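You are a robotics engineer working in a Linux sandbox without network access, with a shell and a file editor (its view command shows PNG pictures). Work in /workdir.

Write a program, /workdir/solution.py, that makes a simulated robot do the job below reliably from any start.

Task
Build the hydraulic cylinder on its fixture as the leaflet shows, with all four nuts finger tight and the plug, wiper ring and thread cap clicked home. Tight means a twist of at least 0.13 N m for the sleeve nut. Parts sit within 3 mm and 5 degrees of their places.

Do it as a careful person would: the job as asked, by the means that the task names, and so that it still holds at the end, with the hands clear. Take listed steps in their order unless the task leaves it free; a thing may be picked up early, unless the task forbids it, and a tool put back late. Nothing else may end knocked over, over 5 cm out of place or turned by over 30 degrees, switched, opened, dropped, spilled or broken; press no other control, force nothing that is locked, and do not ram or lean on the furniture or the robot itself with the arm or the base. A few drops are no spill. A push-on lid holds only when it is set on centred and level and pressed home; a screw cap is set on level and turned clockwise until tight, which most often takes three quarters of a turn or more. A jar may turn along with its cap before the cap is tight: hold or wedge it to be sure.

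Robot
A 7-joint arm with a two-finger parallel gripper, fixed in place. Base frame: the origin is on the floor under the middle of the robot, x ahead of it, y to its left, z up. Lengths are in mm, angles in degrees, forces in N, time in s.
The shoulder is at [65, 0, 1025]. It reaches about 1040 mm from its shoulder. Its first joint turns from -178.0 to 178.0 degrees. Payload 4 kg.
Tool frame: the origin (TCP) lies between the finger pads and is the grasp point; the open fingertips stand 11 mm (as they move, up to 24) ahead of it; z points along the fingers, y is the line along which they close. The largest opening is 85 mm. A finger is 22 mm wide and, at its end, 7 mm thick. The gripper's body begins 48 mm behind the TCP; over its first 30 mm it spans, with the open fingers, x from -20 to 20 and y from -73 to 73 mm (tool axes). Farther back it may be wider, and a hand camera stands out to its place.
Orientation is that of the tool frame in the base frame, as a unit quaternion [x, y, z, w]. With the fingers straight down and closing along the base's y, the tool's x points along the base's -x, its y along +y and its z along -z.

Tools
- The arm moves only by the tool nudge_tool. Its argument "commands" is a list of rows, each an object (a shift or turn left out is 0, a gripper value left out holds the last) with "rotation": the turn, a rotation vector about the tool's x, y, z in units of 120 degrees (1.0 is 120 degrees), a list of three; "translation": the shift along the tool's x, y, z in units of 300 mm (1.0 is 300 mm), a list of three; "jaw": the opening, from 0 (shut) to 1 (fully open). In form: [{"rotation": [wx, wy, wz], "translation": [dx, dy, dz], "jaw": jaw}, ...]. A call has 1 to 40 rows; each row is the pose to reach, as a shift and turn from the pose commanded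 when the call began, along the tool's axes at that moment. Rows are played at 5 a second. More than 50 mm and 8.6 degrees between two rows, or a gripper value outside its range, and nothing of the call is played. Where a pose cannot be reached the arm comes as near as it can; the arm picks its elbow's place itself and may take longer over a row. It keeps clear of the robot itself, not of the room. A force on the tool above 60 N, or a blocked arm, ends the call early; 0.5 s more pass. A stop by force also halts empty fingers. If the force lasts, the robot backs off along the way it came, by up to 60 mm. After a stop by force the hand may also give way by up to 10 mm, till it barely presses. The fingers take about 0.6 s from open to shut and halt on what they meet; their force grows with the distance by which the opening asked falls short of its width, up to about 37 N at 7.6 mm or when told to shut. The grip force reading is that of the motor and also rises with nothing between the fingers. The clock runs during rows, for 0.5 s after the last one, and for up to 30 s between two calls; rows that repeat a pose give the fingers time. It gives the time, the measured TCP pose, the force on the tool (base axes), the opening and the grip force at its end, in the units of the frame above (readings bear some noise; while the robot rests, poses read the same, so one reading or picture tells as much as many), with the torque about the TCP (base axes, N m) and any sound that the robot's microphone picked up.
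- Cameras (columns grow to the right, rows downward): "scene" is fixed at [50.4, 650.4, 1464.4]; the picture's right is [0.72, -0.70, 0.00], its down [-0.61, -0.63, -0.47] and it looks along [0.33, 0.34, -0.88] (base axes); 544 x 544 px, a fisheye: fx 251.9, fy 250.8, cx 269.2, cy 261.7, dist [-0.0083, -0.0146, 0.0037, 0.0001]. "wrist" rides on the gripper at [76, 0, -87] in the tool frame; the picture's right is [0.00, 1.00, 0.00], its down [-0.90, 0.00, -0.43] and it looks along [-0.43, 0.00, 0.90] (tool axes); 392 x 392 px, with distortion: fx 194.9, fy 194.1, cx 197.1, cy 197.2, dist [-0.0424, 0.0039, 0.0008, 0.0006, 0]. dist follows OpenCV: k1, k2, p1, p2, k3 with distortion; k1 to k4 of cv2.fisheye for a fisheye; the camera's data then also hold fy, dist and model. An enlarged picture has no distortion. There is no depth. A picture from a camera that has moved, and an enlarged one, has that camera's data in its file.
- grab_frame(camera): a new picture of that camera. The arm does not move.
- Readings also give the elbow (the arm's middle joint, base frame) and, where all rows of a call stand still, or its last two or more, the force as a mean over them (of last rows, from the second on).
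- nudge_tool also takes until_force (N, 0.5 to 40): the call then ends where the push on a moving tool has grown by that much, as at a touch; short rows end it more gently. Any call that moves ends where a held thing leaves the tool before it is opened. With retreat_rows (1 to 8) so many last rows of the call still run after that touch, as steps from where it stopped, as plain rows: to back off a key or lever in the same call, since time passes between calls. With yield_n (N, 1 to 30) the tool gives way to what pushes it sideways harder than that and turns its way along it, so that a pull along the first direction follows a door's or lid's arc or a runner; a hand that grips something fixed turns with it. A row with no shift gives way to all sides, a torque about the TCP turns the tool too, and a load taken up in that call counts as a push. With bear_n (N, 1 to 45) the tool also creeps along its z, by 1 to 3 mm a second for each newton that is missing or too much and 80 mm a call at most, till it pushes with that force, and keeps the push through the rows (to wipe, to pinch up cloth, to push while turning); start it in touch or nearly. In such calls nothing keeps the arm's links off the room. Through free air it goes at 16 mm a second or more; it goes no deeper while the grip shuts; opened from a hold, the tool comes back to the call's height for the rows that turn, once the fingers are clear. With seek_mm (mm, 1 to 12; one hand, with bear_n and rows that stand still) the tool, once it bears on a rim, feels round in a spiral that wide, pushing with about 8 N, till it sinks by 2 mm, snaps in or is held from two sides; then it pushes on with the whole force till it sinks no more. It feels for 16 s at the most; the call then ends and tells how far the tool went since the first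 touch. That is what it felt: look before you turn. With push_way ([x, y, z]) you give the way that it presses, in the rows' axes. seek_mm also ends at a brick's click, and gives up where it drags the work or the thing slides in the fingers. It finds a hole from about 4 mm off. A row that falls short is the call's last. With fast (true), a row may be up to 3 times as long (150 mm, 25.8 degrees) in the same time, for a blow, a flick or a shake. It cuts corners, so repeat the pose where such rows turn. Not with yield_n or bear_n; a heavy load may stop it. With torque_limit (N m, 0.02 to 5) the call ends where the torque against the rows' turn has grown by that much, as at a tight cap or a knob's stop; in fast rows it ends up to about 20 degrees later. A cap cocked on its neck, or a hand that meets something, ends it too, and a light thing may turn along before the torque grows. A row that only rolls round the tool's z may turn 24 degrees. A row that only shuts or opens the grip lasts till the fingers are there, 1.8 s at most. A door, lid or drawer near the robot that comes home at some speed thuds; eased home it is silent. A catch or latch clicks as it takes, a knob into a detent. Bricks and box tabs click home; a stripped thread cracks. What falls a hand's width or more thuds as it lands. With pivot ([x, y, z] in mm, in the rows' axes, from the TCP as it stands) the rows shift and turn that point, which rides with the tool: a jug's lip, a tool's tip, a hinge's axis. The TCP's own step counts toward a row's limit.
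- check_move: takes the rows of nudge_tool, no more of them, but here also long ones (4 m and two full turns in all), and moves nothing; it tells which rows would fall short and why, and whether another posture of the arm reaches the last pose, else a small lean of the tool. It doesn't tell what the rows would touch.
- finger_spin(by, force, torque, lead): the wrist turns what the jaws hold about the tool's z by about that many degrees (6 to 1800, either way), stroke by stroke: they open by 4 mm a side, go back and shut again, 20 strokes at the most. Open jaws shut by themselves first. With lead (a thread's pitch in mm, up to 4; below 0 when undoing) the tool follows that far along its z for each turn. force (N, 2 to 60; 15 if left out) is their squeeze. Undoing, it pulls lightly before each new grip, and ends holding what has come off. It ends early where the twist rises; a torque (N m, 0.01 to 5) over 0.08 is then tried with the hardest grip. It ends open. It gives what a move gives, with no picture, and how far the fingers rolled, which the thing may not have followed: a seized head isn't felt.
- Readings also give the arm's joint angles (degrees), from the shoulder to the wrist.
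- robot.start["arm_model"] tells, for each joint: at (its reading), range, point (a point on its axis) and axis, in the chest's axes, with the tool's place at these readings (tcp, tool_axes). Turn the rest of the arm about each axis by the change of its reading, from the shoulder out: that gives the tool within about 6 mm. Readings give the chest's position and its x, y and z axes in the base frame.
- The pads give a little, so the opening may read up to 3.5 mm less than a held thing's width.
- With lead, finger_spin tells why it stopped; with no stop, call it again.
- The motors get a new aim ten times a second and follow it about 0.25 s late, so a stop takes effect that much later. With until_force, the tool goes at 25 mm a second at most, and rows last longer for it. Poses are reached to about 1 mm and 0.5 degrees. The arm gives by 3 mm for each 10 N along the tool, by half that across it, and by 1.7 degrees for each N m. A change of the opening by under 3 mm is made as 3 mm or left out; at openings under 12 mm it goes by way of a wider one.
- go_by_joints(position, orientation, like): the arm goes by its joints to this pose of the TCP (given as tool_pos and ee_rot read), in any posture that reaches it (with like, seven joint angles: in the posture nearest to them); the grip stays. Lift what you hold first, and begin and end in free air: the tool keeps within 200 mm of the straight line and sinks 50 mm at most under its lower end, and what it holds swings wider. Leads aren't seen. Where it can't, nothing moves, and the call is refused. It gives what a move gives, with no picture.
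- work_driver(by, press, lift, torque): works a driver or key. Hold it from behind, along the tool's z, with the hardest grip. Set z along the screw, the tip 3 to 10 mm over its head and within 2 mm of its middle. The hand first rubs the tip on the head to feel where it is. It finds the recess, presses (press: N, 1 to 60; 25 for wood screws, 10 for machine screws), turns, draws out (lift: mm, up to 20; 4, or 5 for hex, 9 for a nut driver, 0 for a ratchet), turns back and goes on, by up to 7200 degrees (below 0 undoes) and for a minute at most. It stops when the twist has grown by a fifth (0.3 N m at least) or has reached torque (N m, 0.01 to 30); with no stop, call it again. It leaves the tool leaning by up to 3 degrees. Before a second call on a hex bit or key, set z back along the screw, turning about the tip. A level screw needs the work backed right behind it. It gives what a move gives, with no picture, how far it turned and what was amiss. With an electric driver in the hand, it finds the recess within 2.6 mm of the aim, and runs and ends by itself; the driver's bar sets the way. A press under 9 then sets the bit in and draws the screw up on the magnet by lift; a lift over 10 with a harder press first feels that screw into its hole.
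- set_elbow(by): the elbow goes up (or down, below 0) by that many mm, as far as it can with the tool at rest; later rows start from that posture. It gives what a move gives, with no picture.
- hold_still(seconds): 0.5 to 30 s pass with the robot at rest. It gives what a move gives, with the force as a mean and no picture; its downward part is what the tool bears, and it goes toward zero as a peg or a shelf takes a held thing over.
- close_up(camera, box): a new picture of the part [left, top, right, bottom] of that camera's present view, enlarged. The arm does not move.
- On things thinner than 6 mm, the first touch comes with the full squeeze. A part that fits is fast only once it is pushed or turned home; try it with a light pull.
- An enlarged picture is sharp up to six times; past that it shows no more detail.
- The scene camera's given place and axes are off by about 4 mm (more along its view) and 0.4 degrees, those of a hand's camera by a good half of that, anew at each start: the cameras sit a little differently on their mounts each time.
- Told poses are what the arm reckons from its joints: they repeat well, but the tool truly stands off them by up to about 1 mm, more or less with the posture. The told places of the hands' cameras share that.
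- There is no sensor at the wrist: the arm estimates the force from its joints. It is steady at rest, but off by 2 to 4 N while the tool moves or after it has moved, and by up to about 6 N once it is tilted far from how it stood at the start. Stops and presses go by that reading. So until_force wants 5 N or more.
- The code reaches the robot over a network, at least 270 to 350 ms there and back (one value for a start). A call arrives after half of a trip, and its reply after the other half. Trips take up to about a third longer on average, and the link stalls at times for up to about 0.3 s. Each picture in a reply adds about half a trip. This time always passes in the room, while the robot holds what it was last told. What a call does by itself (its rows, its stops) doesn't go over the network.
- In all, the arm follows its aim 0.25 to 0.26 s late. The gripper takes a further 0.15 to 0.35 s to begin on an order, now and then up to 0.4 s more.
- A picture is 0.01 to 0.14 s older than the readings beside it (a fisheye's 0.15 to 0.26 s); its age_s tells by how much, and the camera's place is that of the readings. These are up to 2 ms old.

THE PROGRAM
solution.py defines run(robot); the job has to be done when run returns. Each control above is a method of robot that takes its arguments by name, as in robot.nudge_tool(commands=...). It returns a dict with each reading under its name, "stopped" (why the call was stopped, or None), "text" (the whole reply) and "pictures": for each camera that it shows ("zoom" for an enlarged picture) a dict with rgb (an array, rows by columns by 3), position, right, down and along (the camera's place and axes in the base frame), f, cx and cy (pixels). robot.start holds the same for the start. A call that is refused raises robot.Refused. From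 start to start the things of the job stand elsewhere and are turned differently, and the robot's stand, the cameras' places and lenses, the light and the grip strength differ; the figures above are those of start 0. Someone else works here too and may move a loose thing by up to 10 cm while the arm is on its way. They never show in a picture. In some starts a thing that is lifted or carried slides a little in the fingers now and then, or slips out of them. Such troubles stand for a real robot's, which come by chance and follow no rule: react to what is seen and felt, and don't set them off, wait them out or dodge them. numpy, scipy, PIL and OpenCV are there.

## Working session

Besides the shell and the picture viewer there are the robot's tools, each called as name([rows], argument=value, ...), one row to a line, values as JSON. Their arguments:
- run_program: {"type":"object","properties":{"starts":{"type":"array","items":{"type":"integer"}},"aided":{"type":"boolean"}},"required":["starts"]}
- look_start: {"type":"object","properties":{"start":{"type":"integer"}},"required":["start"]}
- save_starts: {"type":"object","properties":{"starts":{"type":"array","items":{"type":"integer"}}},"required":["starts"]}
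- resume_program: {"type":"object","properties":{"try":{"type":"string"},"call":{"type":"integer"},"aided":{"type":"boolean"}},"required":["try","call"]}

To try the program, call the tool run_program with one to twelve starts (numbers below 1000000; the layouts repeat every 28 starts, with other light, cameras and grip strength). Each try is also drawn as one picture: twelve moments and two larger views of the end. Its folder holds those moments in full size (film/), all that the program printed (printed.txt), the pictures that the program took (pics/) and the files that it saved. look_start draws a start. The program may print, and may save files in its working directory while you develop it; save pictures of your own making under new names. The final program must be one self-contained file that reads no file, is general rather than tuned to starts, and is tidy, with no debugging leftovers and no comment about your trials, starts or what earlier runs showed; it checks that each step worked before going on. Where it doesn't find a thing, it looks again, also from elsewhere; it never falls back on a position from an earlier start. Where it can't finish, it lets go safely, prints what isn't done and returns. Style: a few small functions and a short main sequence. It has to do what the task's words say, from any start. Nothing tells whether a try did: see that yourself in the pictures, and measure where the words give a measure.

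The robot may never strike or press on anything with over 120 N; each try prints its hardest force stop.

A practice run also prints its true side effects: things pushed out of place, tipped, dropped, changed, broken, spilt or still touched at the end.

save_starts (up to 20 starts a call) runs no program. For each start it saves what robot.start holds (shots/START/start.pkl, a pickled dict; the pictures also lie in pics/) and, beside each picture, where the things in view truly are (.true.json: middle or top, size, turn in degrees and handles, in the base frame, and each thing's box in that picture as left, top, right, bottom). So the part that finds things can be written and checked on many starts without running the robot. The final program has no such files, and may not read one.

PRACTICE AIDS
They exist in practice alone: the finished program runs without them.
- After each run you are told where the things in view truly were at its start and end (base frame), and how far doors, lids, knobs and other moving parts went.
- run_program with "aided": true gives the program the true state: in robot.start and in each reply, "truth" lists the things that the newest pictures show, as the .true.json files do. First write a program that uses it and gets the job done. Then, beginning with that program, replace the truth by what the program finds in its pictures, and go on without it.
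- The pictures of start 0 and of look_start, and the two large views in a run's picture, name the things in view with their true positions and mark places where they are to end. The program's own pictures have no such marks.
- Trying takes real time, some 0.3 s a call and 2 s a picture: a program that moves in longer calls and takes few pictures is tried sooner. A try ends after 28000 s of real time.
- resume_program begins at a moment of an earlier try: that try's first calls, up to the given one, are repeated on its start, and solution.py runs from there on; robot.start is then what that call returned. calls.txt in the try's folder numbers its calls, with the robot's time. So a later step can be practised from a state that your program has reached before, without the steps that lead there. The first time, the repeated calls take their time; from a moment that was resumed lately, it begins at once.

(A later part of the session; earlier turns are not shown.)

```bash
cd /workdir; cat src/c_arm.py src/d_find.py src/d_parts.py
```

```text
# ---------------------------------------------------------------- the arm

SHOULDER = np.array([60, 0, 1025.0])
ARM_REACH, WRIST_LENGTH = 716, 310
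CAMERA = frame((76, 0, -87), (0, -25.45, 0)) @ frame(turn=(0, 0, 90))
OPEN = 85


def heading(point):
    return np.degrees(np.arctan2(point[1] - SHOULDER[1], point[0] - SHOULDER[0]))


def polar(angle, radius, height):
    return (SHOULDER[0], SHOULDER[1], height) + radius * direction(angle)


def roll(tool):
    """About the last joint's angle: the tool's yaw against the arm's heading."""
    return wrap(yaw_of(tool) - heading(apply(tool, (0, 0, -WRIST_LENGTH))))


def overreach(tool):
    """How far the pose has to come inward to be reached with a bent elbow."""
    wrist = apply(tool, (0, 0, -WRIST_LENGTH)) - SHOULDER
    return norm(wrist[:2]) - np.sqrt(ARM_REACH ** 2 - wrist[2] ** 2)


def within_reach(tool):
    inward = -direction(heading(apply(tool, (0, 0, -WRIST_LENGTH))))
    return frame(inward * max(overreach(tool), 0)) @ tool


def reachable(tool):
    """Whether the pose leaves the elbow and the last joint some play."""
    return overreach(tool) <= 0 and norm(apply(tool, (0, 0, -WRIST_LENGTH)) - SHOULDER) > 320 and abs(roll(tool)) < 130


def backed(tool, by):
    return within_reach(tool @ frame((0, 0, -by)))


def facing(point, yaw, lean, distance, above=0):
    """The tool pose from which the camera sees `point` so many degrees above the picture's middle."""
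    tool = pointing((0, 0, 0), yaw, lean)
    return frame(point - apply(tool @ CAMERA @ frame(turn=(above, 0, 0)), (0, 0, distance))) @ tool


def between(start, end, step=45.0, turn=8.0):
    """Poses along the straight way from start to end."""
    shift, spin = end[:3, 3] - start[:3, 3], turn_of(inv(start) @ end)
    count = int(max(norm(shift) / step, norm(spin) / turn)) + 1
    return [frame(shift * i / count) @ start @ frame(turn=spin * i / count) for i in range(1, count + 1)]


def swing(start, end, wrist):
    """Poses from start to end round the robot, turning the way that the last joint, now at `wrist`, allows."""
    def split(tool):
        level = upright((0, 0, 0), -yaw_of(tool)) @ tool @ frame(turn=(-180, 0, 0))
        return np.r_[heading(tool[:3, 3]), norm((tool[:3, 3] - SHOULDER)[:2]), tool[2, 3], 0, turn_of(level)]

    a, b = split(start), split(end)
    for values, tool, joint in ((a, start, wrist), (b, end, roll(end))):
        values[3] = values[0] + joint + wrap(yaw_of(tool) - values[0] - joint)
    change = b - a
    length = np.hypot(np.radians(change[0]) * max(a[1], b[1]), norm(change[1:3]))
    steps = np.linspace(a, b, int(max(length / 45, norm(change[3:]) / 8)) + 2)[1:]
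    return [upright(polar(*v[:3]), v[3]) @ frame(turn=v[4:]) @ frame(turn=(180, 0, 0)) for v in steps]


class Arm:
    """Moves the robot in the base frame and takes pictures."""

    def __init__(self, robot):
        self.robot, self.model = robot, robot.start["arm_model"]
        self.lens = robot.start["pictures"]["wrist"]
        self.mount, self.clicked = np.eye(4), False
        self.note(robot.start)

    def note(self, reply, aim=None):
        """Takes the readings. The commanded pose isn't told, so `aim` follows the measured one gently."""
        self.reply, self.gap = reply, reply["finger_gap"]
        for sound in re.findall("snap|click|pop", str(reply.get("heard"))):
            self.clicked = sound != "pop"
        self.tool = self.aim = frame(reply["tool_pos"], Rotation.from_quat(reply["ee_rot"]).as_rotvec(degrees=True))
        if aim is not None and not reply["stopped"]:
            miss = inv(aim) @ self.tool
            if norm(miss[:3, 3]) < 1.6 and norm(turn_of(miss)) < 1.5:
                self.aim = aim @ frame(0.25 * miss[:3, 3], 0.25 * turn_of(miss))
        return reply

    def posture(self, tool):
        """Joint angles that reach the pose with the elbow up."""
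        def miss(angles):
            pose = np.eye(4)
            pose[:3] = np.column_stack([*self.model["tool_axes"], self.model["tcp"]])
            for angle, at, point, axis in list(zip(angles, *(self.model[key] for key in ("at", "point", "axis"))))[::-1]:
                pose = frame(point, np.multiply(axis, angle - at)) @ frame(np.negative(point)) @ pose
            off = inv(tool) @ frame(self.reply["chest position"]) @ pose
            return np.r_[off[:3, 3], 5 * turn_of(off), 0.05 * angles[2]]

        return least_squares(miss, [heading(tool[:3, 3]), 40, 0, 70, 0, 70, roll(tool)]).x

    def unfold(self, tool):
        """Goes to a pose in free air by the joints, which puts the elbow up. False if there is no way."""
        try:
            self.note(self.robot.go_by_joints(position=tool[:3, 3].tolist(), like=self.posture(tool).tolist(),
                                              orientation=Rotation.from_matrix(tool[:3, :3]).as_quat().tolist()))
        except self.robot.Refused:
            return False
        return True

    def play(self, poses, jaw=None, **options):
        """Plays the poses as rows. False if the call was stopped."""
        while poses:
            rows = []
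            for pose in poses[:40]:
                change = inv(self.aim) @ pose
                if norm(turn_of(change)) > 160:
                    break
                rows.append({"translation": (change[:3, 3] / 300).tolist(), "rotation": (turn_of(change) / 120).tolist(),
                             **({} if jaw is None else {"jaw": float(np.clip(jaw / OPEN, 0, 1))})})
            if self.note(self.robot.nudge_tool(commands=rows, **options), poses[len(rows) - 1])["stopped"]:
                return False
            done, poses = poses[len(rows) - 1], poses[len(rows):]
            if poses and norm(turn_of(inv(done) @ self.aim)) + norm(done[:3, 3] - self.aim[:3, 3]) > 0.5:
                poses = between(self.aim, poses[0]) + poses[1:]
        return True

    def move(self, tool, step=45.0, **options):
        return self.play(between(self.aim, tool, step), **options)

    def travel(self, tool, height, jaw=None):
        """Goes up to `height`, over to the pose and down to it."""
        up, over = (within_reach(raised(pose, max(height - pose[2, 3], 0))) for pose in (self.aim, tool))
        rise = between(self.aim, up) + [up] if up[2, 3] > self.aim[2, 3] + 1 else []
        sink = between(over, tool) if over[2, 3] > tool[2, 3] + 1 else []
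        if not self.play(rise + swing(up, over, self.reply["joint angles"][6]) + [over] + sink, jaw):
            raise (Lost if "left the tool" in self.reply["stopped"] else Failed)(self.reply["stopped"])
        if norm(self.tool[:3, 3] - tool[:3, 3]) > 8:
            raise Failed("the arm fell short of a pose")

    def shift(self, height, step=20.0, **options):
        """Goes straight up or down."""
        return self.move(within_reach(raised(self.aim, height)), step, **options)

    def jaws(self, gap):
        self.play([self.aim] * 3, gap)

    def look(self, point, radius):
        """A picture of what lies within `radius` of `point`."""
        x, y, depth = apply(inv(self.tool @ CAMERA @ self.mount), point)
        slope = np.array([x, y]) / max(depth, 1)
        middle = slope * self.lens["f"] * (1 + self.lens["dist"][0] * min(slope @ slope, 2)) + (self.lens["cx"], self.lens["cy"])
        size = min(self.lens["rgb"].shape[:2])
        half = int(np.clip(radius * self.lens["f"] / max(depth, 1) * np.sqrt(1 + slope @ slope), size / 12, size / 2))
        left, top = (int(v) for v in np.clip(middle - half, 0, size - 2 * half))
        reply = self.robot.close_up(camera="wrist", box=[left, top, left + 2 * half, top + 2 * half])
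        return Picture(reply["pictures"]["zoom"], self.tool, self.gap, self.mount)


# ---------------------------------------------------------------- finding things

BENCH_HEIGHT = 740


def tones(rgb):
    """Brightness, redness and yellowness on a log scale, where the light only adds a constant."""
    red, green, blue = np.moveaxis(np.log(np.asarray(rgb, np.float32) + 6), -1, 0)
    return np.stack([(red + green + blue) / 3, red - green, green - blue], -1)


def spot_fixture(picture):
    """The fixture's rough pose in a wide picture, or None: a light block on a dark plate on wood."""
    centre = polar(heading(picture.tool[:3, 3]), 600, BENCH_HEIGHT + 20)
    rgb, points = flatten(picture, upright(centre), (560, 560), 4)
    spots = points[110:171, 110:171] - centre
    features = np.clip(tones(rgb) - np.median(tones(rgb[rgb.min(-1) > 0]), 0), -0.8, 0.8) * np.float32([1, 3, 3])
    guesses = []
    for yaw in range(0, 360, 10):
        local = apply(upright((0, 0, 0), -yaw), spots) + (0, 0, 8)
        pattern = np.zeros(spots.shape, np.float32)
        pattern[FIXTURE.lathes[0].holds(local, 0)] = (-0.5, -0.9, -0.9)
        pattern[FIXTURE.lathes[1].holds(local, 0)] = (0.4, -0.8, -0.5)
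        _, score, _, (x, y) = cv2.minMaxLoc(cv2.matchTemplate(features, pattern, cv2.TM_CCOEFF_NORMED))
        guesses.append((score, yaw, (*points[y + 30, x + 30, :2], BENCH_HEIGHT)))
    for _, yaw, position in sorted(guesses, reverse=True)[:6]:
        poses = [upright(position, yaw + turn) for turn in range(-9, 10, 3)]
        guess = best_match([picture], FIXTURE, poses, 20, 2.5)
        pose, share = fit([picture], FIXTURE, guess, (5, 5, 3, 0.01, 0.01, 3), (2, 1.5, 1.5))
        if share > 0.62:
            return pose
    return None


def search_fixture(arm):
    """The fixture's rough pose, and the hue of the wood round it."""
    for angle in (40, 75, 5, 110, -30):
        view = pointing(polar(angle, 460, 1130), angle, 10)
        if not arm.unfold(view):
            arm.travel(view, 1100)
        picture = arm.look(apply(arm.tool @ CAMERA, (0, 0, 500)), 600)
        pose = spot_fixture(picture)
        if pose is not None:
            rgb, points = flatten(picture, pose, (250, 150), 5)
            return pose, np.median(tones(rgb[picture.shows(picture.project(points))]), 0)[1:]
    raise Failed("the fixture was not found")


def seat_camera(pictures, fixture, height_spread):
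    """The fixture's pose and the camera's seat on the hand that together explain the pictures best."""
    marks = np.array([(*rod, z) for rod in TIE_RODS for z in (32, 141)] + [(*PORT, 37), (0, 0, 44)])
    guesses = [raised(fixture, z) @ upright((0, 0, 0), yaw) for z in (-9, -6, -3, 0, 3, 6, 9) for yaw in (-2, 0, 2)]
    seen = []
    for picture in pictures:
        guess = best_match([picture], FIXTURE, guesses, 16, 1.5)
        pose, share = fit([picture], FIXTURE, guess, (3, 3, 3, 0.5, 0.5, 2))
        if share > 0.5:
            seen.append((picture, picture.project(apply(pose, marks))))
    if len(seen) < 3:
        raise Failed("the fixture could not be measured")

    def misses(x):
        points, seat = apply(fixture @ upright(x[:3], x[3]), marks), frame(x[4:7], x[7:])
        return np.concatenate([(picture.project(points, picture.told @ seat) - pixels).ravel() for picture, pixels in seen]
                              + [x[2:3] / height_spread, x[4:7] / 4, x[7:] / 0.4])

    x = least_squares(misses, np.zeros(10), loss="soft_l1", x_scale="jac").x
    LOG('calib',len(seen),x.round(2),[round(float(np.sqrt((m**2).mean())),2) for m in misses(x)[:-7].reshape(len(seen),-1)])
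    for picture in pictures:
        picture.camera = picture.told @ frame(x[4:7], x[7:])
    return fixture @ upright(x[:3], x[3]), frame(x[4:7], x[7:])


def measure_fixture(arm, fixture):
    """Refines the fixture's pose from views all round it and a touch, and learns how the camera sits on the hand."""
    middle, ahead = apply(fixture, (10, 0, 65)), heading(fixture[:3, 3])
    pictures = []
    for turn, lean, distance in ((0, 28, 240), (-145, 0, 220), (-75, 0, 220), (0, 0, 220), (75, 0, 220), (145, 0, 220)):
        arm.travel(within_reach(facing(middle, ahead + turn, lean, distance)), 0)
        pictures.append(arm.look(middle, 100))
    fixture, arm.mount = seat_camera(pictures, fixture, 10)
    spigot = pointing(apply(fixture, (0, 0, 44 + fingertip(0))), yaw_of(fixture) + 90)
    arm.travel(raised(spigot, 5), fixture[2, 3] + 180, jaw=0)
    arm.shift(-16, 1.5, until_force=8)
    felt = arm.tool[2, 3] - spigot[2, 3]
    arm.shift(30)
    fixture, arm.mount = seat_camera(pictures, *((raised(fixture, felt), 0.02) if abs(felt) < 3 else (fixture, 10)))
    return fixture


REST_HEIGHT = 12
WOOD, GREY, RED, YELLOW, BLUE = range(5)
HUES = np.array([(0, 0), (-0.21, -0.22), (0.27, -0.2), (-0.1, 0.32), (-0.45, -0.55)])
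COLOURS = {"port plug": (RED,), "piston rod": (GREY, RED), "gland bush": (YELLOW, GREY), "wiper ring": (BLUE, GREY),
           "thread cap": (YELLOW,)}
FALLEN = {"port plug": (90, 180), "cylinder barrel": (90,), "piston rod": (96,), "stop tube": (90,), "sleeve nut": (90,),
          "wiper ring": (90,), "thread cap": (90, 180)}


def colours(picture, wood):
    """Each pixel's colour, judged against the hue of the bench's wood."""
    hues = tones(cv2.GaussianBlur(picture.rgb, (0, 0), 0.8))[..., 1:] - wood
    return norm((hues[:, :, None] - HUES) * (2, 1), axis=3).argmin(2)


def filled(outline, like):
    return cv2.drawContours(np.zeros(like.shape, np.uint8), [outline], 0, 1, cv2.FILLED) > 0


def over_bench(painted):
    """The pixels within the bounds of the wood, which leaves the floor out."""
    wood = cv2.findNonZero(cv2.erode((painted == WOOD).astype(np.uint8), np.ones((9, 9))))
    return painted < 0 if wood is None else filled(cv2.convexHull(wood), painted)


def match(pictures, name, place, tilt, reach, step):
    """The part of this name and tilt that fits the pictures best, resting within `reach` of `place`."""
    shape = SHAPES[name]
    period = 360 if tilt % 180 else shape.period
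    yaws = np.arange(0, period, min(np.degrees(3 / shape.size), 12))
    poses = [shape.resting(place, upright((0, 0, 0), yaw) @ frame(turn=(0, tilt, 0))) for yaw in yaws]
    return Part(name, *fit(pictures, shape, best_match(pictures, shape, poses, reach, step)))


def attitudes(name, fallen=True):
    """The ways in which a part may rest, as (tilt, height above the bench)."""
    if name == "barrel seal":
        return [(0, 0), (0, REST_HEIGHT)]
    return [(tilt, 0) for tilt in (0, *(FALLEN.get(name, ()) if fallen else ()))]


def name_blob(picture, outline, painted, bench, wanted):
    """The part that explains a blob best, or None. Only the wanted part is also tried as fallen."""
    blob = filled(outline, painted)
    centre, radius = cv2.minEnclosingCircle(outline)
    place = picture.ground(np.array(centre), bench.level + 15)
    scale = picture.pixels_per_mm(place)
    matches = []
    for name in bench.missing():
        shape, own = SHAPES[name], blob & np.isin(painted, COLOURS.get(name, GREY))
        if own.sum() < 25 * scale ** 2 or radius < 0.5 * shape.radius * scale:
            continue
        for tilt, height in attitudes(name, name == wanted):
            part = match([picture], name, (*place[:2], bench.level + height), tilt, radius / scale + 8, 1.5)
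            shown = picture.silhouette(shape, part.pose)
            overlap = (shown & (own | blob & (painted == WOOD))).sum() / (shown | blob).sum()
            DBG(name,tilt,part.score,overlap)
            if part.score > 0.35 and overlap > 0.15:
                matches.append(Part(name, part.pose, part.score * np.sqrt(overlap)))
    return max(matches, key=lambda part: part.score, default=None)


def spot_parts(picture, painted, bench, wanted):
    """The loose parts in a picture taken from above."""
    things, found = (painted != WOOD) & over_bench(painted), []
    for shape, pose in [(FIXTURE, bench.fixture)] + [(part.shape, part.pose) for part in bench.fitted]:
        things &= ~picture.silhouette(shape, pose, 3)
    for _ in range(40):
        outlines, _ = cv2.findContours(things.astype(np.uint8), cv2.RETR_EXTERNAL, cv2.CHAIN_APPROX_NONE)
        outline = max(outlines, key=cv2.contourArea, default=np.zeros((1, 1, 2), np.int32))
        place = picture.ground(outline.mean((0, 1)), bench.level)
        area = cv2.contourArea(outline) / picture.pixels_per_mm(place) ** 2
        if area < 60:
            break
        x, y, _ = apply(inv(bench.fixture), place)
        part = name_blob(picture, outline, painted, bench, wanted) if area < 14000 and abs(x) < 620 and abs(y) < 330 else None
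        if part is None:
            things &= ~filled(outline, things)
            continue
        things &= ~picture.silhouette(part.shape, part.pose, 3)
        if picture.shows(picture.project(part.hull)).mean() > 0.7 and (part.score > 0.35 or part.name == wanted):
            found.append(part)
    return found
```

```bash
cd /workdir; cat src/e_bench.py src/f_handle.py
```

```text
# ---------------------------------------------------------------- the bench

# Views as (the hand's lean, how far above the picture's middle the thing is seen), in the order of preference.
FROM_ABOVE = [(10, 14), (0, 24), (0, 12)] + [(lean, 14) for lean in range(15, 56, 5)]
ASLANT = [(0, -8), (0, 0), (20, 35), (30, 26), (40, 16), (50, 10)]
PARTS = [name for name in SHAPES if name != "seal rest"] + ["sleeve nut"] * 3


class Bench:
    """The fixture, the parts fitted to it and the loose ones round it."""

    def __init__(self, arm):
        fixture, self.wood = search_fixture(arm)
        self.arm, self.fixture = arm, measure_fixture(arm, fixture)
        self.level = self.fixture[2, 3]
        self.loose, self.fitted, self.props, self.surveys = [], [], [], 0
        self.known_spots = [apply(self.fixture, FIXTURE.hull)]
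        self.survey(None)

    def missing(self):
        return [name for name in dict.fromkeys(PARTS) if sum(part.name == name for part in self.fitted) < PARTS.count(name)]

    def free_height(self, part=None):
        """The height at which the TCP passes over everything, with this part in the fingers."""
        tallest = max([self.level + FIXTURE.height] + [other.hull[:, 2].max() for other in self.fitted])
        hanging = 0 if part is None else norm(part.hull - self.arm.tool[:3, 3], axis=1).max()
        return tallest + 14 + max(26, hanging)

    def face(self, point, distance, views, turn=0):
        """Goes to the first of the views that is in reach. False if none is."""
        for lean, above in views:
            view = facing(point, heading(point) + turn, lean, distance, above)
            view = raised(view, max(self.free_height() - view[2, 3], 0))
            if reachable(view):
                self.arm.travel(view, self.free_height(), OPEN)
                return True
        return False

    def inspect(self, point, radius, distance, wanted, turn=0):
        """Looks at a patch of the bench from above and notes the parts on it. Returns the wanted ones."""
        if not self.face(point, distance, FROM_ABOVE, turn):
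            return []
        picture = self.arm.look(point, radius)
        painted = colours(picture, self.wood)
        found = spot_parts(picture, painted, self, wanted)

        def outdated(old):
            shown = painted[picture.silhouette(old.shape, old.pose)]
            gone = picture.shows(picture.project(old.hull)).all() and (shown == WOOD).mean() > 0.95
            return gone or any(norm((old.middle - new.middle)[:2]) < 0.7 * (old.shape.radius + new.shape.radius) for new in found)

        self.loose = [old for old in self.loose if not outdated(old)] + found
        self.known_spots += [part.middle for part in found if part.score > 0.6]
        for seal in (part for part in found if part.name == "barrel seal" and not self.props):
            rest = match([picture], "seal rest", (*seal.middle[:2], self.level), 0, 12, 1.5)
            self.props += [rest] if rest.score > 0.5 else []
        FOUND(self,found)
        return [part for part in found if part.name == wanted]

    def survey(self, wanted):
        """Looks the whole bench over; each further time from other places."""
        columns = (-300, 20, 340) if self.surveys % 2 == 0 else (-460, -140, 180, 500)
        for x, y in [(x, -125) for x in columns] + [(x, 125) for x in columns[::-1]]:
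            self.inspect(apply(self.fixture, (x, y, 10)), 185, 470, wanted, (0, 0, 25, -25)[self.surveys % 4])
        self.surveys += 1

    def measure(self, part):
        """Settles from two close views how the part rests. False if it is no such part."""
        pictures = [look_at(self.arm, part)]
        if self.face(part.middle, 340, ASLANT):
            pictures.append(look_at(self.arm, part))
        matches = [match(pictures, part.name, (*part.middle[:2], self.level + height), tilt, 14, 1)
                   for tilt, height in attitudes(part.name)]
        best = max(matches, key=lambda guess: guess.score)
        MEASURED(self,part,matches,best)
        part.pose = best.pose
        return best.score > 0.35

    def find(self, name):
        """A loose part of this name, freshly measured."""
        surveys = self.surveys + 4
        for _ in range(20):
            known = [part for part in self.loose if part.name == name]
            if not known and self.surveys == surveys:
                break
            if not known:
                self.survey(name)
                continue
            last = max(known, key=lambda part: part.score)
            self.loose.remove(last)
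            found = self.inspect(last.middle, 125, 330, name)
            part = min(found, key=lambda part: norm(part.middle - last.middle) - 100 * part.score, default=None)
            if part and norm(part.middle - last.middle) < 60:
                if self.measure(part):
                    return part
                self.loose.remove(part)
            elif part:
                part.score += 1
        raise Failed(f"the {name} was not found")

    def things(self, but=None):
        """Points on the fixture and on all other things but one."""
        others = [other.hull for other in self.loose + self.fitted + self.props if other is not but]
        return np.vstack([apply(self.fixture, FIXTURE.hull)] + others)

    def obstacles(self, part, near):
        """Points on what stands round `near`, other than the part. The leaflet leans behind all parts."""
        x, y, _ = apply(inv(self.fixture), near)
        across, up = (values.ravel() for values in np.meshgrid(np.arange(-300, 301, 15), np.arange(0, 290, 12)))
        leaflet = apply(self.fixture, np.c_[x + across, max(225, y + part.shape.radius + 18) + 0.26 * up, up])
        points = np.vstack([self.things(part), leaflet])
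        return points[norm((points - near)[:, :2], axis=1) < 150 + 1.2 * (points[:, 2] - self.level)]

    def free_spots(self):
        """Places between the things seen, so surely on the bench, the roomiest first."""
        outline = cv2.convexHull(np.vstack(self.known_spots)[:, :2].astype(np.float32))
        spots = apply(self.fixture, grid(450, 20))
        spots = spots[abs(norm((spots - SHOULDER)[:, :2], axis=1) - 530) < 110]
        taken = self.things()[:, :2]
        room = np.array([min(norm(taken - spot[:2], axis=1).min(), 50 + cv2.pointPolygonTest(outline, spot[:2].tolist(), True) * 2)
                         for spot in spots])
        return spots[np.argsort(-room)][:40]


def look_at(arm, part):
    return arm.look(part.middle, part.shape.size + 16)


# ---------------------------------------------------------------- handling

# Per standing part: its width between the pads, and the height of the fingertips above its foot.
GRIPS = {"port plug": (18.8, 10.5), "barrel seal": (7.6, 0.7), "cylinder barrel": (48.6, 46), "piston rod": (15.8, 92),
         "stop tube": (29.3, 11), "gland bush": (48.8, 9.5), "head cap": (28, 18), "sleeve nut": (17, 8.5),
         "wiper ring": (25.7, 1.8), "thread cap": (18, 5)}
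SEAL_WALL = 20.6
PAD = 6


def pad_height(lean):
    """How high the middle of the grip has to stay for the corners of the fingertips to clear a surface."""
    return 0.7 + PAD * np.cos(np.radians(lean)) + 10.5 * abs(np.sin(np.radians(lean)))


@dataclass
class Grasp:
    part: Part
    width: float
    yaw: float              # against the part's yaw
    lean: float = 0
    swivel: float = 0       # the change of lean that stands a fallen part up, or lays an inverted one down
    aside: float = 0        # from the part's axis to the middle of the grip
    lift: float = 0
    held: np.ndarray = None     # the part's pose in the tool frame, once it is taken

    @property
    def opening(self):
        return min(self.width + (9 if self.aside else 13), OPEN)

    @property
    def hover(self):
        """How far back the fingers are clear of the part."""
        return max(self.part.hull[:, 2].max() - self.tool()[2, 3] + 36, 55) / np.cos(np.radians(self.lean))

    @property
    def ready(self):
        """Whether the part can be fitted as it is held."""
        return self.part.tilt < 30 and self.lean == 0

    def tool(self):
        part, yaw = self.part, self.part.yaw + self.yaw
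        point = apply(part.pose, (0, 0, GRIPS[part.name][1] + PAD)) if part.tilt < 30 else part.middle
        point[2] = max(point[2], part.hull[:, 2].min() + pad_height(self.lean) + self.lift)
        if self.swivel:
            to_be_down = np.sign(self.lean) * direction(yaw)
            point -= to_be_down * max(pad_height(self.lean + self.swivel) - ((part.hull - point) @ to_be_down).max(), 0)
        return pointing(point, yaw, self.lean) @ frame((0, self.aside, PAD - fingertip(self.width)))


def grasps(part):
    """All ways to take the part."""
    width, leans = GRIPS[part.name][0], (0, 8, 16, 24, 32, 40)
    yaws = range(30, 390, 60 if part.name == "sleeve nut" else 15)
    if part.tilt < 30:
        sides = (SEAL_WALL, -SEAL_WALL) if part.name == "barrel seal" else (0,)
        return [Grasp(part, width, yaw, lean, aside=aside) for yaw, lean, aside in product(yaws, leans, sides)]
    if part.tilt > 150:
        return [Grasp(part, width, yaw, *way) for yaw in yaws for way in [(50, -90), (-40, 90)] + [(lean,) for lean in leans]]
    holds = [(width, 0), (width, 180)] + [(part.shape.height, yaw) for yaw in (90, 270) if part.shape.height < OPEN - 10]
    return ([Grasp(part, width, 180, 50, -part.tilt), Grasp(part, width, 0, -40, part.tilt)]
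            + [Grasp(part, *hold, lean, lift=lift) for hold, lean, lift in product(holds, leans + (48,), (0, 8))])


def clearance(tool, grasp, points):
    """The least room between the hand and the points, on its way to `tool` and up again. Below 0 they overlap."""
    back = backed(tool, grasp.hover)
    if not reachable(tool) or overreach(tool @ frame((0, 0, 40 - grasp.hover))) > 0:
        return -np.inf
    boxes, room = hand_boxes(grasp.opening), np.inf
    for pose in (tool, back, raised(back, 50), raised(tool, 50), raised(tool, 100)):
        local = apply(inv(within_reach(pose)), points)[:, None]
        outside = np.maximum(boxes[:, 0] - local, local - boxes[:, 1])
        room = min(room, (norm(np.maximum(outside, 0), axis=2) + np.minimum(outside.max(2), 0)).min(initial=99))
    return room


def plan_grasp(bench, part):
    """The best way to take the part. One that serves only to bring it to a better place is second choice."""
    def cost(grasp):
        detour = 0 if grasp.ready or grasp.swivel else 5 + grasp.lean / 20 + grasp.lift / 4
        return detour + abs(wrap(part.yaw + grasp.yaw - heading(part.middle))) / 100

    points, best, best_merit = bench.obstacles(part, part.middle), None, -np.inf
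    for grasp in sorted(grasps(part), key=cost):
        if best_merit > 12 - cost(grasp):
            break
        room = clearance(grasp.tool(), grasp, points)
        merit = min(room, 12) + 3 * min(room - 2, 0) - cost(grasp)
        if room > -3 and merit > best_merit:
            best, best_merit = grasp, merit
    if best is None:
        raise Failed(f"there is no room to take the {part.name}")
    LOG('    plan',part.name,round(part.tilt),'turn',round(wrap(part.yaw+best.yaw-heading(part.middle))),'lean',best.lean,round(best.swivel),'w',best.width,best.lift,'r',round(norm((part.middle-SHOULDER)[:2])),round(best_merit,1))
    return best


def sight(picture, part, reach):
    """The pose of a resting part within `reach` of where it is thought to be, and the share of its outline found."""
    turns = (-8, -4, 0, 4, 8) if part.shape.period > 1 or 30 < part.tilt < 150 else (0,)
    poses = [upright(part.middle, turn) @ frame(-part.middle) @ part.pose for turn in turns]
    return fit([picture], part.shape, best_match([picture], part.shape, poses, reach, 0.6))


def take(bench, part):
    """Lifts the part. Returns the grasp."""
    arm, grasp = bench.arm, plan_grasp(bench, part)
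    part.score = 2
    arm.travel(backed(grasp.tool(), grasp.hover), bench.free_height(), grasp.opening)
    pose, share = sight(look_at(arm, part), part, 6)
    LOG('    sight',part.name,(pose-part.pose)[:3,3].round(1).tolist(),round(share,2))
    if share < 0.35:
        raise Lost(f"the {part.name} has been moved")
    part.pose = pose
    tool = grasp.tool()
    arm.play([backed(tool, back) for back in np.r_[np.arange(grasp.hover, 8, -10), 6, 3, 0]], until_force=12)
    if arm.tool[2, 3] < tool[2, 3] + 3:
        arm.jaws(0)
    if abs(arm.gap - grasp.width) > 3.5:
        let_go(arm, grasp)
        raise Lost(f"the fingers did not close on the {part.name}")
    grasp.held = inv(arm.tool) @ part.pose
    grasp.held[1, 3] -= apply(inv(arm.tool), part.middle)[1] + grasp.aside
    bench.loose.remove(part)
    look_at(arm,part)
    arm.play([within_reach(raised(arm.aim, height)) for height in (3, 8, 16, 28, 42, 60)])
    check_grip(bench, grasp)
    return grasp


def check_grip(bench, grasp):
    """Keeps track of the held part. One that has slipped out is to be looked for below the hand."""
    arm, part = bench.arm, grasp.part
    part.pose = arm.tool @ grasp.held
    if arm.gap < grasp.width - 3.5:
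        bench.loose.append(Part(part.name, upright((*part.middle[:2], bench.level)), 2))
        raise Lost(f"the {part.name} slipped out")


def carry(bench, grasp, pose):
    """Takes the held part over everything to this pose."""
    try:
        bench.arm.travel(pose @ inv(grasp.held), bench.free_height(grasp.part))
    finally:
        check_grip(bench, grasp)


def free_place(bench, grasp):
    """A pose for the held part on the bench, within easy reach. One that is to lie does so across the arm's heading."""
    part, lean = grasp.part, grasp.lean + grasp.swivel
    now = wrap(yaw_of(bench.arm.tool) - heading(part.middle))

    def cost(turn):
        axis = (pointing((0, 0, 0), turn, lean) @ grasp.held)[:3, 2]
        return 200 * abs(axis[0]) + abs(turn - now)

    best, best_room = None, 0
    for spot in bench.free_spots():
        points = bench.obstacles(part, spot)
        for turn in sorted(range(-120, 121, 30), key=cost)[:5]:
            pose = part.shape.resting(spot, pointing((0, 0, 0), heading(spot) + turn, lean) @ grasp.held)
            room = min(clearance(pose @ inv(grasp.held), grasp, points),
                       cKDTree(points[:, :2]).query(apply(pose, part.shape.hull)[:, :2])[0].min())
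            if room > best_room:
                best, best_room = pose, room
            if room > 15:
                return best
    if best is None:
        raise Failed(f"there is no room to put the {part.name} down")
    return best


def put_down(bench, grasp):
    """Sets the held part on a free place, turned by the grasp's swivel."""
    arm, part, place = bench.arm, grasp.part, free_place(bench, grasp)
    carry(bench, grasp, raised(place, 20))
    HELD(arm,bench,part,grasp.held)
    arm.shift(-28, 1.5, until_force=6)
    check_grip(bench, grasp)
    LOG('    put',(part.pose-place)[:3,3].round(1).tolist(),round(part.tilt))
    let_go(arm, grasp)
    part.pose = place
    bench.loose.append(part)


def let_go(arm, grasp):
    arm.jaws(grasp.opening - 4)
    arm.play([backed(arm.aim, back) for back in (3, 8, 16, 28, 42, 60)])


def fetch(bench, name):
    """Takes the part standing and with upright fingers; where need be, it is first brought nearer or stood up."""
    for _ in range(8):
        grasp = take(bench, bench.find(name))
        if grasp.ready and not grasp.swivel:
            return grasp
        put_down(bench, grasp)
    raise Failed(f"the {name} can't be taken upright")
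```

```bash
cd /workdir; cat src/g_build.py; for f in dev/mk.sh dev/wrap.py dev/aid.py dev/main.py dev/e18.py dev/lg.sh dev/pv.py; do echo "#### $f"; cat $f; done
```

```text
# ---------------------------------------------------------------- fitting

@dataclass
class Step:
    """Where a part goes, in the fixture's frame. Heights are those of the part's foot."""
    name: str
    entry: float            # it meets the rim or the rod's tip
    rest: float             # the fingers let go
    seat: float             # it is home
    press_gap: float = None     # the opening with which the fingertips press it home
    clicks: bool = False
    bears: bool = True      # it bears at `rest`, else the hand can't follow it further
    at: tuple = (0, 0)


def bring_over(bench, step):
    """Fetches the part and holds it just above its entry."""
    arm, grasp = bench.arm, fetch(bench, step.name)
    turn = yaw_of(pointing((0, 0, 0), 90) @ grasp.held)
    place = upright((*step.at, step.entry + 4), 90 * round(turn / 90) if step.name == "head cap" else turn)
    carry(bench, grasp, raised(bench.fixture, 12) @ place)
    picture = arm.look(apply(bench.fixture, (*step.at, step.entry)), 70)
    picture.others = bench.fitted + [grasp.part]
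    fixture, share = fit([picture], FIXTURE, bench.fixture, (1, 1, 0.05, 0.01, 0.01, 0.1))
    LOG('    refit',step.name,(inv(bench.fixture)@fixture)[:3,3].round(2).tolist(),round(share,2))
    HELD(arm,bench,grasp.part,grasp.held)
    if share < 0.4 or norm((fixture - bench.fixture)[:3, 3]) > 2:
        fixture = bench.fixture
    arm.move(fixture @ place @ inv(grasp.held), 5)
    return grasp


def height_of(bench, grasp):
    check_grip(bench, grasp)
    return grasp.part.foot[2] - bench.level


def lower(bench, grasp, step):
    """Lowers the held part, slowly at the entry and at the end, till it bears or is down. Returns its height."""
    arm, floor = bench.arm, step.rest - (7 if step.bears else 0)
    start = height = height_of(bench, grasp)
    path = []
    while height > floor:
        height = max(height - (1.3 if height > step.entry - 3 or height < step.rest + 6 else 4), floor)
        path.append(raised(arm.aim, height - start))
    arm.play(path, until_force=7)
    LOG('    lowered',step.name,(inv(bench.fixture)@arm.tool@grasp.held)[:3,3].round(1).tolist())
    return height_of(bench, grasp)


def insert(bench, grasp, step):
    """Brings the held part down; where it lands too early, it feels for the way in."""
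    arm = bench.arm
    for _ in range(4):
        if lower(bench, grasp, step) < step.rest + 3:
            return
        arm.play([arm.aim] * 3, bear_n=10, seek_mm=3)
        LOG('    sought',step.name,(inv(bench.fixture)@arm.tool@grasp.held)[:3,3].round(1).tolist())
        if height_of(bench, grasp) < step.rest + 3:
            return
    raise Failed(f"the {step.name} does not go in")


def press(bench, part, step):
    """Presses on the part's top with the fingertips till it clicks, or else till it is down on its seat."""
    arm = bench.arm
    top = pointing(apply(part.pose, (0, 0, part.shape.height + fingertip(step.press_gap))), yaw_of(bench.fixture) + 90)
    arm.travel(raised(top, 30), 0, step.press_gap)
    arm.shift(-16)
    idle, heard = arm.reply["wrist_force"][2], False
    arm.shift(-22, 1.5, until_force=6)
    for _ in range(25):
        heard = heard or arm.clicked
        push, proud = arm.reply["wrist_force"][2] - idle, arm.tool[2, 3] - top[2, 3]
        if push > 50 or push > 12 and (heard if step.clicks else proud < 1.2):
            break
        arm.play([raised(arm.aim, -1.5), raised(arm.aim, -3)])
    LOG('    pressed',part.name,round(push,1),round(proud,1),heard)
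    arm.shift(25 + push)
    if proud > 2 or step.clicks and not heard:
        raise Failed(f"the {part.name} did not go home")


def verify(bench, part):
    """Checks in a picture that the part sits in its place."""
    arm = bench.arm
    picture = look_at(arm, part)
    picture.others = bench.fitted
    guesses = [raised(part.pose, height) for height in np.arange(-2, 12)]
    pose, share = fit([picture], part.shape, best_match([picture], part.shape, guesses, 0, 1), (0.3, 0.3, 2, 0.5, 0.5, 2))
    LOG('    verify',part.name,(inv(part.pose)@pose)[:3,3].round(1).tolist(),turn_of(inv(part.pose)@pose).round(1).tolist(),round(share,2))
    TRUE(arm,bench,part)


def spin(bench, degrees, **options):
    """Screws a nut down by so many degrees. True if the twist rose before that."""
    arm = bench.arm
    while degrees > 30:
        reply = arm.note(arm.robot.finger_spin(by=degrees, lead=1.5, **options))
        if "twist" in reply["text"]:
            return True
        if reply["stopped"] or reply["fingers rolled"] < 30:
            raise Failed(f"the nut does not turn: {reply['stopped']}")
        degrees -= reply["fingers rolled"]
    return False


def fit_part(bench, step):
    arm, grasp = bench.arm, bring_over(bench, step)
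    arm.clicked, part = False, grasp.part
    insert(bench, grasp, step)
    if step.name == "sleeve nut":
        spin(bench, 1500)
    turn = yaw_of(arm.tool @ grasp.held) - yaw_of(bench.fixture)
    let_go(arm, grasp)
    part.pose = bench.fixture @ upright((*step.at, step.seat), turn)
    bench.fitted.append(part)
    if step.press_gap is not None:
        press(bench, part, step)
    verify(bench, part)


def tighten(bench, nut):
    arm, ahead = bench.arm, heading(nut.middle)
    grasp = Grasp(nut, GRIPS[nut.name][0], ahead - nut.yaw)
    arm.travel(raised(grasp.tool(), 45), bench.free_height(), grasp.opening - 4)
    picture = look_at(arm, nut)
    guesses = [raised(nut.pose, z) @ upright((0, 0, 0), turn) for z in (-1, 0, 1, 2) for turn in range(0, 60, 5)]
    pose, share = fit([picture], nut.shape, best_match([picture], nut.shape, guesses, 1, 0.5), (0.3, 0.3, 1, 0.1, 0.1, 3))
    LOG('    nut',(inv(bench.fixture)@pose)[:3,3].round(1).tolist(),round(share,2))
    grasp.yaw += wrap(yaw_of(pose) + 90 - ahead, 60)
    arm.move(raised(grasp.tool(), 20))
    arm.move(grasp.tool(), 4, until_force=10)
    tight = spin(bench, 1800, torque=0.3)
    LOG('    tight',tight,arm.reply["fingers rolled"])
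    arm.shift(50)
    TRUE(arm,bench,nut)


def persist(bench, step):
    for _ in range(6):
        try:
            return fit_part(bench, step)
        except Lost as trouble:
            LOG('    LOST',trouble)
            print(f"{trouble}; trying again")
    raise Failed(f"the {step.name} got lost too often")


def build(robot):
    bench = Bench(Arm(robot))
    persist(bench, Step("port plug", 37, 29.5, 28, 0, clicks=True, at=PORT))
    persist(bench, Step("barrel seal", 45, 44, 32, 40.5))
    persist(bench, Step("cylinder barrel", 44, 37, 37))
    persist(bench, Step("piston rod", 107, 44, 44))
    persist(bench, Step("stop tube", 180, 99, 60, bears=False))
    persist(bench, Step("gland bush", 180, 103, 99, 22, bears=False))
    persist(bench, Step("head cap", 180, 116, 116))
    for rod in TIE_RODS:
        persist(bench, Step("sleeve nut", 141, 140, 133.7, at=rod))
    for nut in [part for part in bench.fitted if part.name == "sleeve nut"] * 2:
        tighten(bench, nut)
    persist(bench, Step("wiper ring", 180, 145.5, 144, 18.5, clicks=True))
    persist(bench, Step("thread cap", 180, 168, 166.5, 0, clicks=True))
    bench.arm.shift(80)
#### dev/mk.sh
cd /workdir; cat src/*.py dev/wrap.py "$@" > solution.py
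#### dev/wrap.py

# ======== development wrapper ========
import pickle as _pk, time as _time, inspect as _ins, traceback as _tb
def LOG(*a):
    with open('log.txt','a') as f: print(*a,file=f)
_STD=('clock','tool_pos','ee_rot','wrist_force','ft_torque','finger_gap','grasp_force','joint angles','elbow','chest position','chest axes',"joints allow a turn about the tool's z of")
class Spy:
    def __init__(s,robot,n0=0):
        s._r=robot; s.start=dict(robot.start); s.Refused=robot.Refused; s.n=n0; s.truth={}; s._last=robot.start.get('truth'); s._t=_time.time()
        if 'wrist' not in (s.start.get('pictures') or {}):
            s.start['pictures']=robot.grab_frame(camera='wrist')['pictures']; s.n=globals().get('N0',0)+1
    def __getattr__(s,name):
        def call(**k):
            who='<'.join(f.function for f in _ins.stack(0)[1:7] if f.function not in ('play','run','_run','<module>','_run_code','_run_module_as_main','<lambda>'))
            opt={a:(len(b) if a=='commands' else b) for a,b in k.items() if a not in('position','orientation','like')}
            if 'commands' in k: opt['d']=(np.array(k['commands'][-1]['translation'])*300).round(1).tolist(); opt['jaw']=round(k['commands'][-1].get('jaw',-1/85)*85,1)
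            try: o=getattr(s._r,name)(**k)
            except s._r.Refused as e: LOG('REFUSED',name,who,opt,e); raise
            s.n+=1
            if 'truth' in o: s._last=o['truth']
            if 'tool_pos' in o:
                R=Rotation.from_quat(o['ee_rot']).as_matrix()
                extra=[l for l in o['text'].split('\n') if l.split(':')[0] not in _STD]
                LOG(f"{s.n} {o['clock']} {name[:6]} {who} {opt} p{o['tool_pos']} yaw{np.degrees(np.arctan2(R[1,0],R[0,0])):.1f} z{np.degrees(R[:2,2]).round(1)} F{o['wrist_force']} T{o['ft_torque']} g{o['finger_gap']}/{o['grasp_force']} j{np.round(o['joint angles']).astype(int).tolist()}",o['stopped'] or '',extra or '')
                s._o=o
            else: LOG(s.n,name,who,opt)
            if o.get('pictures'):
                for c,p in o['pictures'].items():
                    last=s.__dict__.get('_o',s.start)
                    _pk.dump(dict(data={a:b for a,b in p.items() if a!='rgb'},png=cv2.imencode('.png',p['rgb'])[1],tool=(last['tool_pos'],last['ee_rot']),gap=last['finger_gap'],truth=o.get('truth'),who=who,mount=getattr(s.__dict__.get('arm'),'mount',None),fixture=getattr(s.__dict__.get('bench'),'fixture',None),fitted=[(p.name,p.pose) for p in getattr(s.__dict__.get('bench'),'fitted',[])]),open(f'p{s.n:04d}.pk','wb'))
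            return o
        return call
_arm_init=Arm.__init__
def _init(self,robot): _arm_init(self,robot); robot.arm=self
Arm.__init__=_init
_bench_init=Bench.__init__
def _binit(self,arm): arm.robot.bench=self; _bench_init(self,arm); LOG('    FIX',self.fixture[:3,3].round(2).tolist(),round(yaw_of(self.fixture),2),arm.mount[:3,3].round(2).tolist(),turn_of(arm.mount).round(2).tolist())
Bench.__init__=_binit
#### dev/aid.py
def DBG(*a): pass
def _near(arm,part,r=60):
    ts=[t for t in arm.robot._last or [] if t['name']==part.name and norm(t['centre']-part.middle)<r]
    return min(ts,key=lambda t:norm(t['centre']-part.middle),default=None)
def TRUE(arm,bench,part):
    for t in arm.robot._last or []:
        p=apply(inv(bench.fixture),t['centre'])
        if t['name'] in SHAPES and norm(p[:2])<100 and p[2]>30 and (t is _near(arm,part) or t['tilt']>1): LOG('    TRUE',t['name'],(p-(0,0,SHAPES[t['name']].height/2)).round(1).tolist(),'tilt',t['tilt'])
def HELD(arm,bench,part,held):
    look_at(arm,part); t=_near(arm,part)
    if t: LOG('    HELD',part.name,(apply(inv(arm.tool),t['centre'])-apply(held,(0,0,part.shape.height/2))).round(1).tolist(),'tilt',t['tilt'],round(part.tilt))
def FOUND(bench,found):
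    for p in found:
        if bench.arm.robot._last and _near(bench.arm,p,20) is None: LOG('    FALSE',p.name,round(p.tilt),round(p.score,2))
def MEASURED(bench,part,matches,best):
    t=_near(bench.arm,best)
    LOG('    measured',part.name,[(round(m.tilt),round(float(m.score),2)) for m in matches],'true',t and (t['tilt'],(best.middle-t['centre']).round(1).tolist()),'at',apply(inv(bench.fixture),best.middle).round().tolist())
#### dev/main.py
def run(robot):
    global SPY
    SPY=Spy(robot)
    try: build(SPY); print('DONE')
    except Failed as e: LOG('FAILED',e); print('FAILED',e)
#### dev/e18.py
def run(robot):
    global SPY
    SPY=Spy(robot)
    try:
        bench=Bench(Arm(SPY)); arm=bench.arm
        names=["port plug","thread cap","sleeve nut","stop tube","wiper ring","cylinder barrel","piston rod"]
        k=int(bench.fixture[0,3]*1000)%7
        for name in (names*2)[k:k+3]:
            try:
                # lay it down, then turn it on further (upside down), look, and recover
                part=bench.find(name); g=None
                for again in range(3):
                    cand=[Grasp(part,GRIPS[name][0],y,50,-90) for y in range(30,390,60 if 'nut' in name else 15)]
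                    pts=bench.obstacles(part,part.middle); g=max(cand,key=lambda g:min(clearance(g.tool(),g,pts),12)-abs(abs(wrap(part.yaw+g.yaw-heading(part.middle)))-70)/100)
                    if clearance(g.tool(),g,pts)>4: break
                    put_down(bench,take(bench,part)); part=bench.find(name)
                if name=='piston rod': g.swivel=-96
                global plan_grasp
                keep=plan_grasp; plan_grasp=lambda b,p:g
                try: g=take(bench,part)
                finally: plan_grasp=keep
                put_down(bench,g)
                LOG('    LAID',name)
                if name in("port plug","thread cap","sleeve nut","stop tube","wiper ring"):
                    part=bench.find(name)
                    if 60<part.tilt<120:
                        # the old top points along the grasp's lean: stand it on that end
                        top=g.part.pose[:3,2]
                        if part.pose[:3,2]@top>0: part.pose=frame(part.middle,(0,0,180))@frame(-part.middle)@part.pose
                        g=take(bench,part); put_down(bench,g); LOG('    FLIPPED',name,g.swivel)
                g=fetch(bench,name); put_down(bench,g); LOG('    RECOVERED',name)
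                bench.find(name)
            except Failed as e:
                LOG('    LOST',name,e); arm.jaws(60); arm.shift(30)
    except Failed as e: LOG('FAILED',e); print('FAILED',e)
#### dev/lg.sh
# compact log view
grep -v close_up "$1/log.txt" | sed -E "s/'commands'/n/; s/'jaw': -1.0//; s/ j\[[^]]*\]//; s/nudge_ //; s/'//g; s/  +/ /g" | cut -c1-${2:-230}
#### dev/pv.py
exec(open('/workdir/dev/ld.py').read())
d=sys.argv[1]; fs=sorted(glob.glob(d+'/p0*.pk'))
if len(sys.argv)>4: fs=[f for f in fs if eval(sys.argv[4],dict(n=int(f[-7:-3]),w=who(f)))]
sheet([overlay(load(f),text=f[-7:-3]+' '+who(f)[5:25]) for f in fs],int(sys.argv[2]),size=int(sys.argv[3]))
```

```bash
cd /workdir; cat dev/ld.py dev/t6.py dev/t8.py dev/ds.py; ls runs; ls runs/025_*; tail -3 runs/025_49/log.txt | cut -c1-300; nproc
```

```text
import pickle,glob,sys,re,os
from PIL import Image
for _f in sorted(glob.glob('/workdir/src/*.py')): exec(compile(open(_f).read(),_f,'exec'))
def load(f,mount=None):
    d=pickle.load(open(f,'rb')); data=dict(d['data'],rgb=cv2.imdecode(d['png'],1))
    tool=frame(d['tool'][0],Rotation.from_quat(d['tool'][1]).as_rotvec(degrees=True))
    m=mount if mount is not None else d['mount'] if d['mount'] is not None else np.eye(4)
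    p=Picture(data,tool,d['gap'],m); p.truth=d['truth']; p.who=d['who']; p.name=f; p.fixture=d.get('fixture'); p.fitted=[Part(*x) for x in d.get('fitted',[])]; return p
def who(f): return pickle.load(open(f,'rb'))['who']
def overlay(p,items=(),sc=1,text=None):
    im=cv2.resize(p.rgb.astype(np.uint8),None,fx=sc,fy=sc,interpolation=cv2.INTER_CUBIC)
    for shape,pose in items:
        pts,n=p.outline(shape,pose)
        for q in p.project(apply(pose,pts)):
            if np.abs(q).max()<2000: cv2.circle(im,tuple(((q+0.5)*sc*16-8).astype(int)),10,(0,255,0),-1,cv2.LINE_AA,4)
    if text: cv2.putText(im,text,(3,14),0,0.45,(255,255,0),1)
    return im
def sheet(ims,cols,out='/workdir/v/a.png',size=None):
    ims=[cv2.resize(i,(size,size*i.shape[0]//i.shape[1]),interpolation=cv2.INTER_AREA) if size else i for i in ims]
    while len(ims)%cols: ims.append(ims[0]*0)
    Image.fromarray(np.vstack([np.hstack(ims[i:i+cols]) for i in range(0,len(ims),cols)]).astype(np.uint8)).save(out)

def LOG(*a): pass
def DBG(*a): pass
exec(open('/workdir/dev/ds.py').read())
import time,types
from multiprocessing import Pool
cv2.setNumThreads(1)
def DBG(*a): pass
def wood_of(run):
    p=load(run+'/p0004.pk'); fx=load([f for f in sorted(glob.glob(run+'/p0*.pk')) if who(f).startswith('look<inspect')][0]).fixture
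    px=p.project(apply(fx,grid(130,4))); px=px[p.shows(px)]
    return None
def job(f):
    p=load(f); run=os.path.dirname(f)
    if run not in WOODS:
        q=load([g for g in sorted(glob.glob(run+'/p0*.pk')) if who(g).startswith('look<inspect')][4]); px=q.project(apply(q.fixture,grid(170,4))); px=px[q.shows(px)]
        WOODS[run]=np.median(tones(sample(q.rgb,px[:,None])[:,0]),0)[1:]
    b=types.SimpleNamespace(wood=WOODS[run],fixture=p.fixture,level=p.fixture[2,3],fitted=p.fitted,missing=lambda:[n for n in SHAPES if sum(q.name==n for q in p.fitted)<(4 if 'nut' in n else 1)])
    fallen=[t['name'] for t in p.truth if t['name'] in SHAPES and t['tilt']>5 and p.shows(p.project(np.array(t['centre'])))]; wanted=fallen[0] if fallen else b.missing()[int(f[-7:-3])//2%len(b.missing())]
    t0=time.process_time(); found=spot_parts(p,b,wanted); dt=time.process_time()-t0
    res=[]; used=set()
    for t in p.truth:
        if t['name'] not in SHAPES or t['foot_top_z'][0]>757: continue
        c=np.array(t['centre']); px=p.project(c)
        m=[q for q in found if q.name==t['name'] and norm(q.middle-c)<12]
        inside=(px>15).all() and (px<377).all() and (t['tilt']<5 or t['name']==wanted)
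        if m: used.add(id(m[0])); res.append(('ok' if abs(m[0].tilt-t['tilt'])<15 else 'tilt',t['name'],t['tilt'],round(m[0].score,2),round(norm(m[0].middle-c),1),px.round().tolist()))
        elif inside: res.append(('miss',t['name'],t['tilt'],0,0,px.round().tolist()))
    for q in found:
        if id(q) not in used: res.append(('false',q.name,round(q.tilt),round(q.score,2),0,p.project(q.middle).round().tolist()))
    return f,dt,res,[(q.name,q.pose) for q in found]
WOODS={}
if __name__=='__main__':
    fs=inspects(*sys.argv[2:3])[::int(sys.argv[1])]
    with Pool(2) as P: R=P.map(job,fs,chunksize=4)
    pickle.dump(R,open('v/R.pk','wb'))
    print('time',np.percentile([r[1] for r in R],[50,90,100]).round(1),len(R))
    A=[(f,)+x for f,_,res,_ in R for x in res]
    for n in SHAPES:
        for up in (1,0):
            a=[x for x in A if x[2]==n and (x[3]<10)==up]
            ok=[x for x in a if x[1]=='ok']
            if a: print(n,'up' if up else 'fallen',{k:sum(x[1]==k for x in a) for k in('ok','tilt','miss','false')},'score',np.percentile([x[4] for x in ok],[0,10,50]).round(2) if ok else '','err',np.percentile([x[5] for x in ok],[50,100]).round(1) if ok else '','false',sorted([float(x[4]) for x in a if x[1]=='false'])[::-1][:6])
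exec(open('/workdir/dev/ds.py').read())
R=pickle.load(open('v/R.pk','rb')); ims=[]
for f,dt,res,found in R:
    for x in res:
        k,n,tilt,score,err,px=x
        if eval(sys.argv[1]):
            p=load(f); im=overlay(p,[(SHAPES[a],b) for a,b in found],2)
            im=cv2.copyMakeBorder(im,200,200,200,200,0); c=(np.array(px)*2+200).astype(int); h=int(sys.argv[2])
            im=cv2.resize(im[c[1]-h:c[1]+h,c[0]-h:c[0]+h],(190,190),interpolation=cv2.INTER_AREA)
            cv2.putText(im,f"{k} {n[:9]} {tilt} {score}",(2,12),0,0.42,(255,255,0)); cv2.putText(im,f[-11:-9]+' '+f[-7:-3],(2,186),0,0.42,(255,255,0)); ims.append(im)
print(len(ims)); sheet(ims[:40],8)
exec(open('/workdir/dev/ld.py').read())
def inspects(pattern='runs/02[134]_start*'):
    out=[]
    for r in sorted(glob.glob('/workdir/'+pattern)):
        fs=[f for f in sorted(glob.glob(f'{r}/p0*.pk')) if who(f).startswith('look<inspect')]
        out+=fs[:24]
    return out
002_start1
004_start0
005_start0
006_start2
007_start2
008_start0
008_start1
008_start14
008_start8
009_start2
010_start0
010_start1
010_start10
010_start11
010_start19
010_start24
010_start27
011_start14
011_start2
011_start22
011_start27
011_start3
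011_start8
012_start2
013_start2
014_start2
015_start2
016_start2
017_start2
018_start2
019_start2
020_start2
021_start28
022_start28
023_start29
023_start30
024_start32
024_start33
024_start34
024_start35
024_start37
024_start40
024_start41
024_start43
024_start44
024_start45
024_start46
024_start48
025_start49
025_start51
025_start53
025_start54
runs/025_start49:
calls.txt
film
film.png
log.txt
p0002.pk
p0004.pk
p0006.pk
p0008.pk
p0010.pk
p0012.pk
p0014.pk
p0020.pk
p0022.pk
p0024.pk
pics
printed.txt
solution.py

runs/025_start51:
calls.txt
film
film.png
log.txt
p0002.pk
p0004.pk
p0006.pk
p0008.pk
p0010.pk
p0012.pk
p0014.pk
p0020.pk
p0022.pk
p0024.pk
p0026.pk
p0028.pk
pics
printed.txt
solution.py

runs/025_start53:
calls.txt
film
film.png
log.txt
p0002.pk
p0004.pk
p0006.pk
p0008.pk
p0010.pk
p0012.pk
p0014.pk
p0020.pk
p0022.pk
p0024.pk
p0026.pk
p0028.pk
pics
printed.txt
solution.py

runs/025_start54:
calls.txt
film
film.png
log.txt
p0002.pk
p0004.pk
p0006.pk
p0008.pk
p0010.pk
p0012.pk
p0014.pk
p0020.pk
p0022.pk
p0024.pk
pics
printed.txt
solution.py
2tail: cannot open 'runs/025_49/log.txt' for reading: No such file or directory
```

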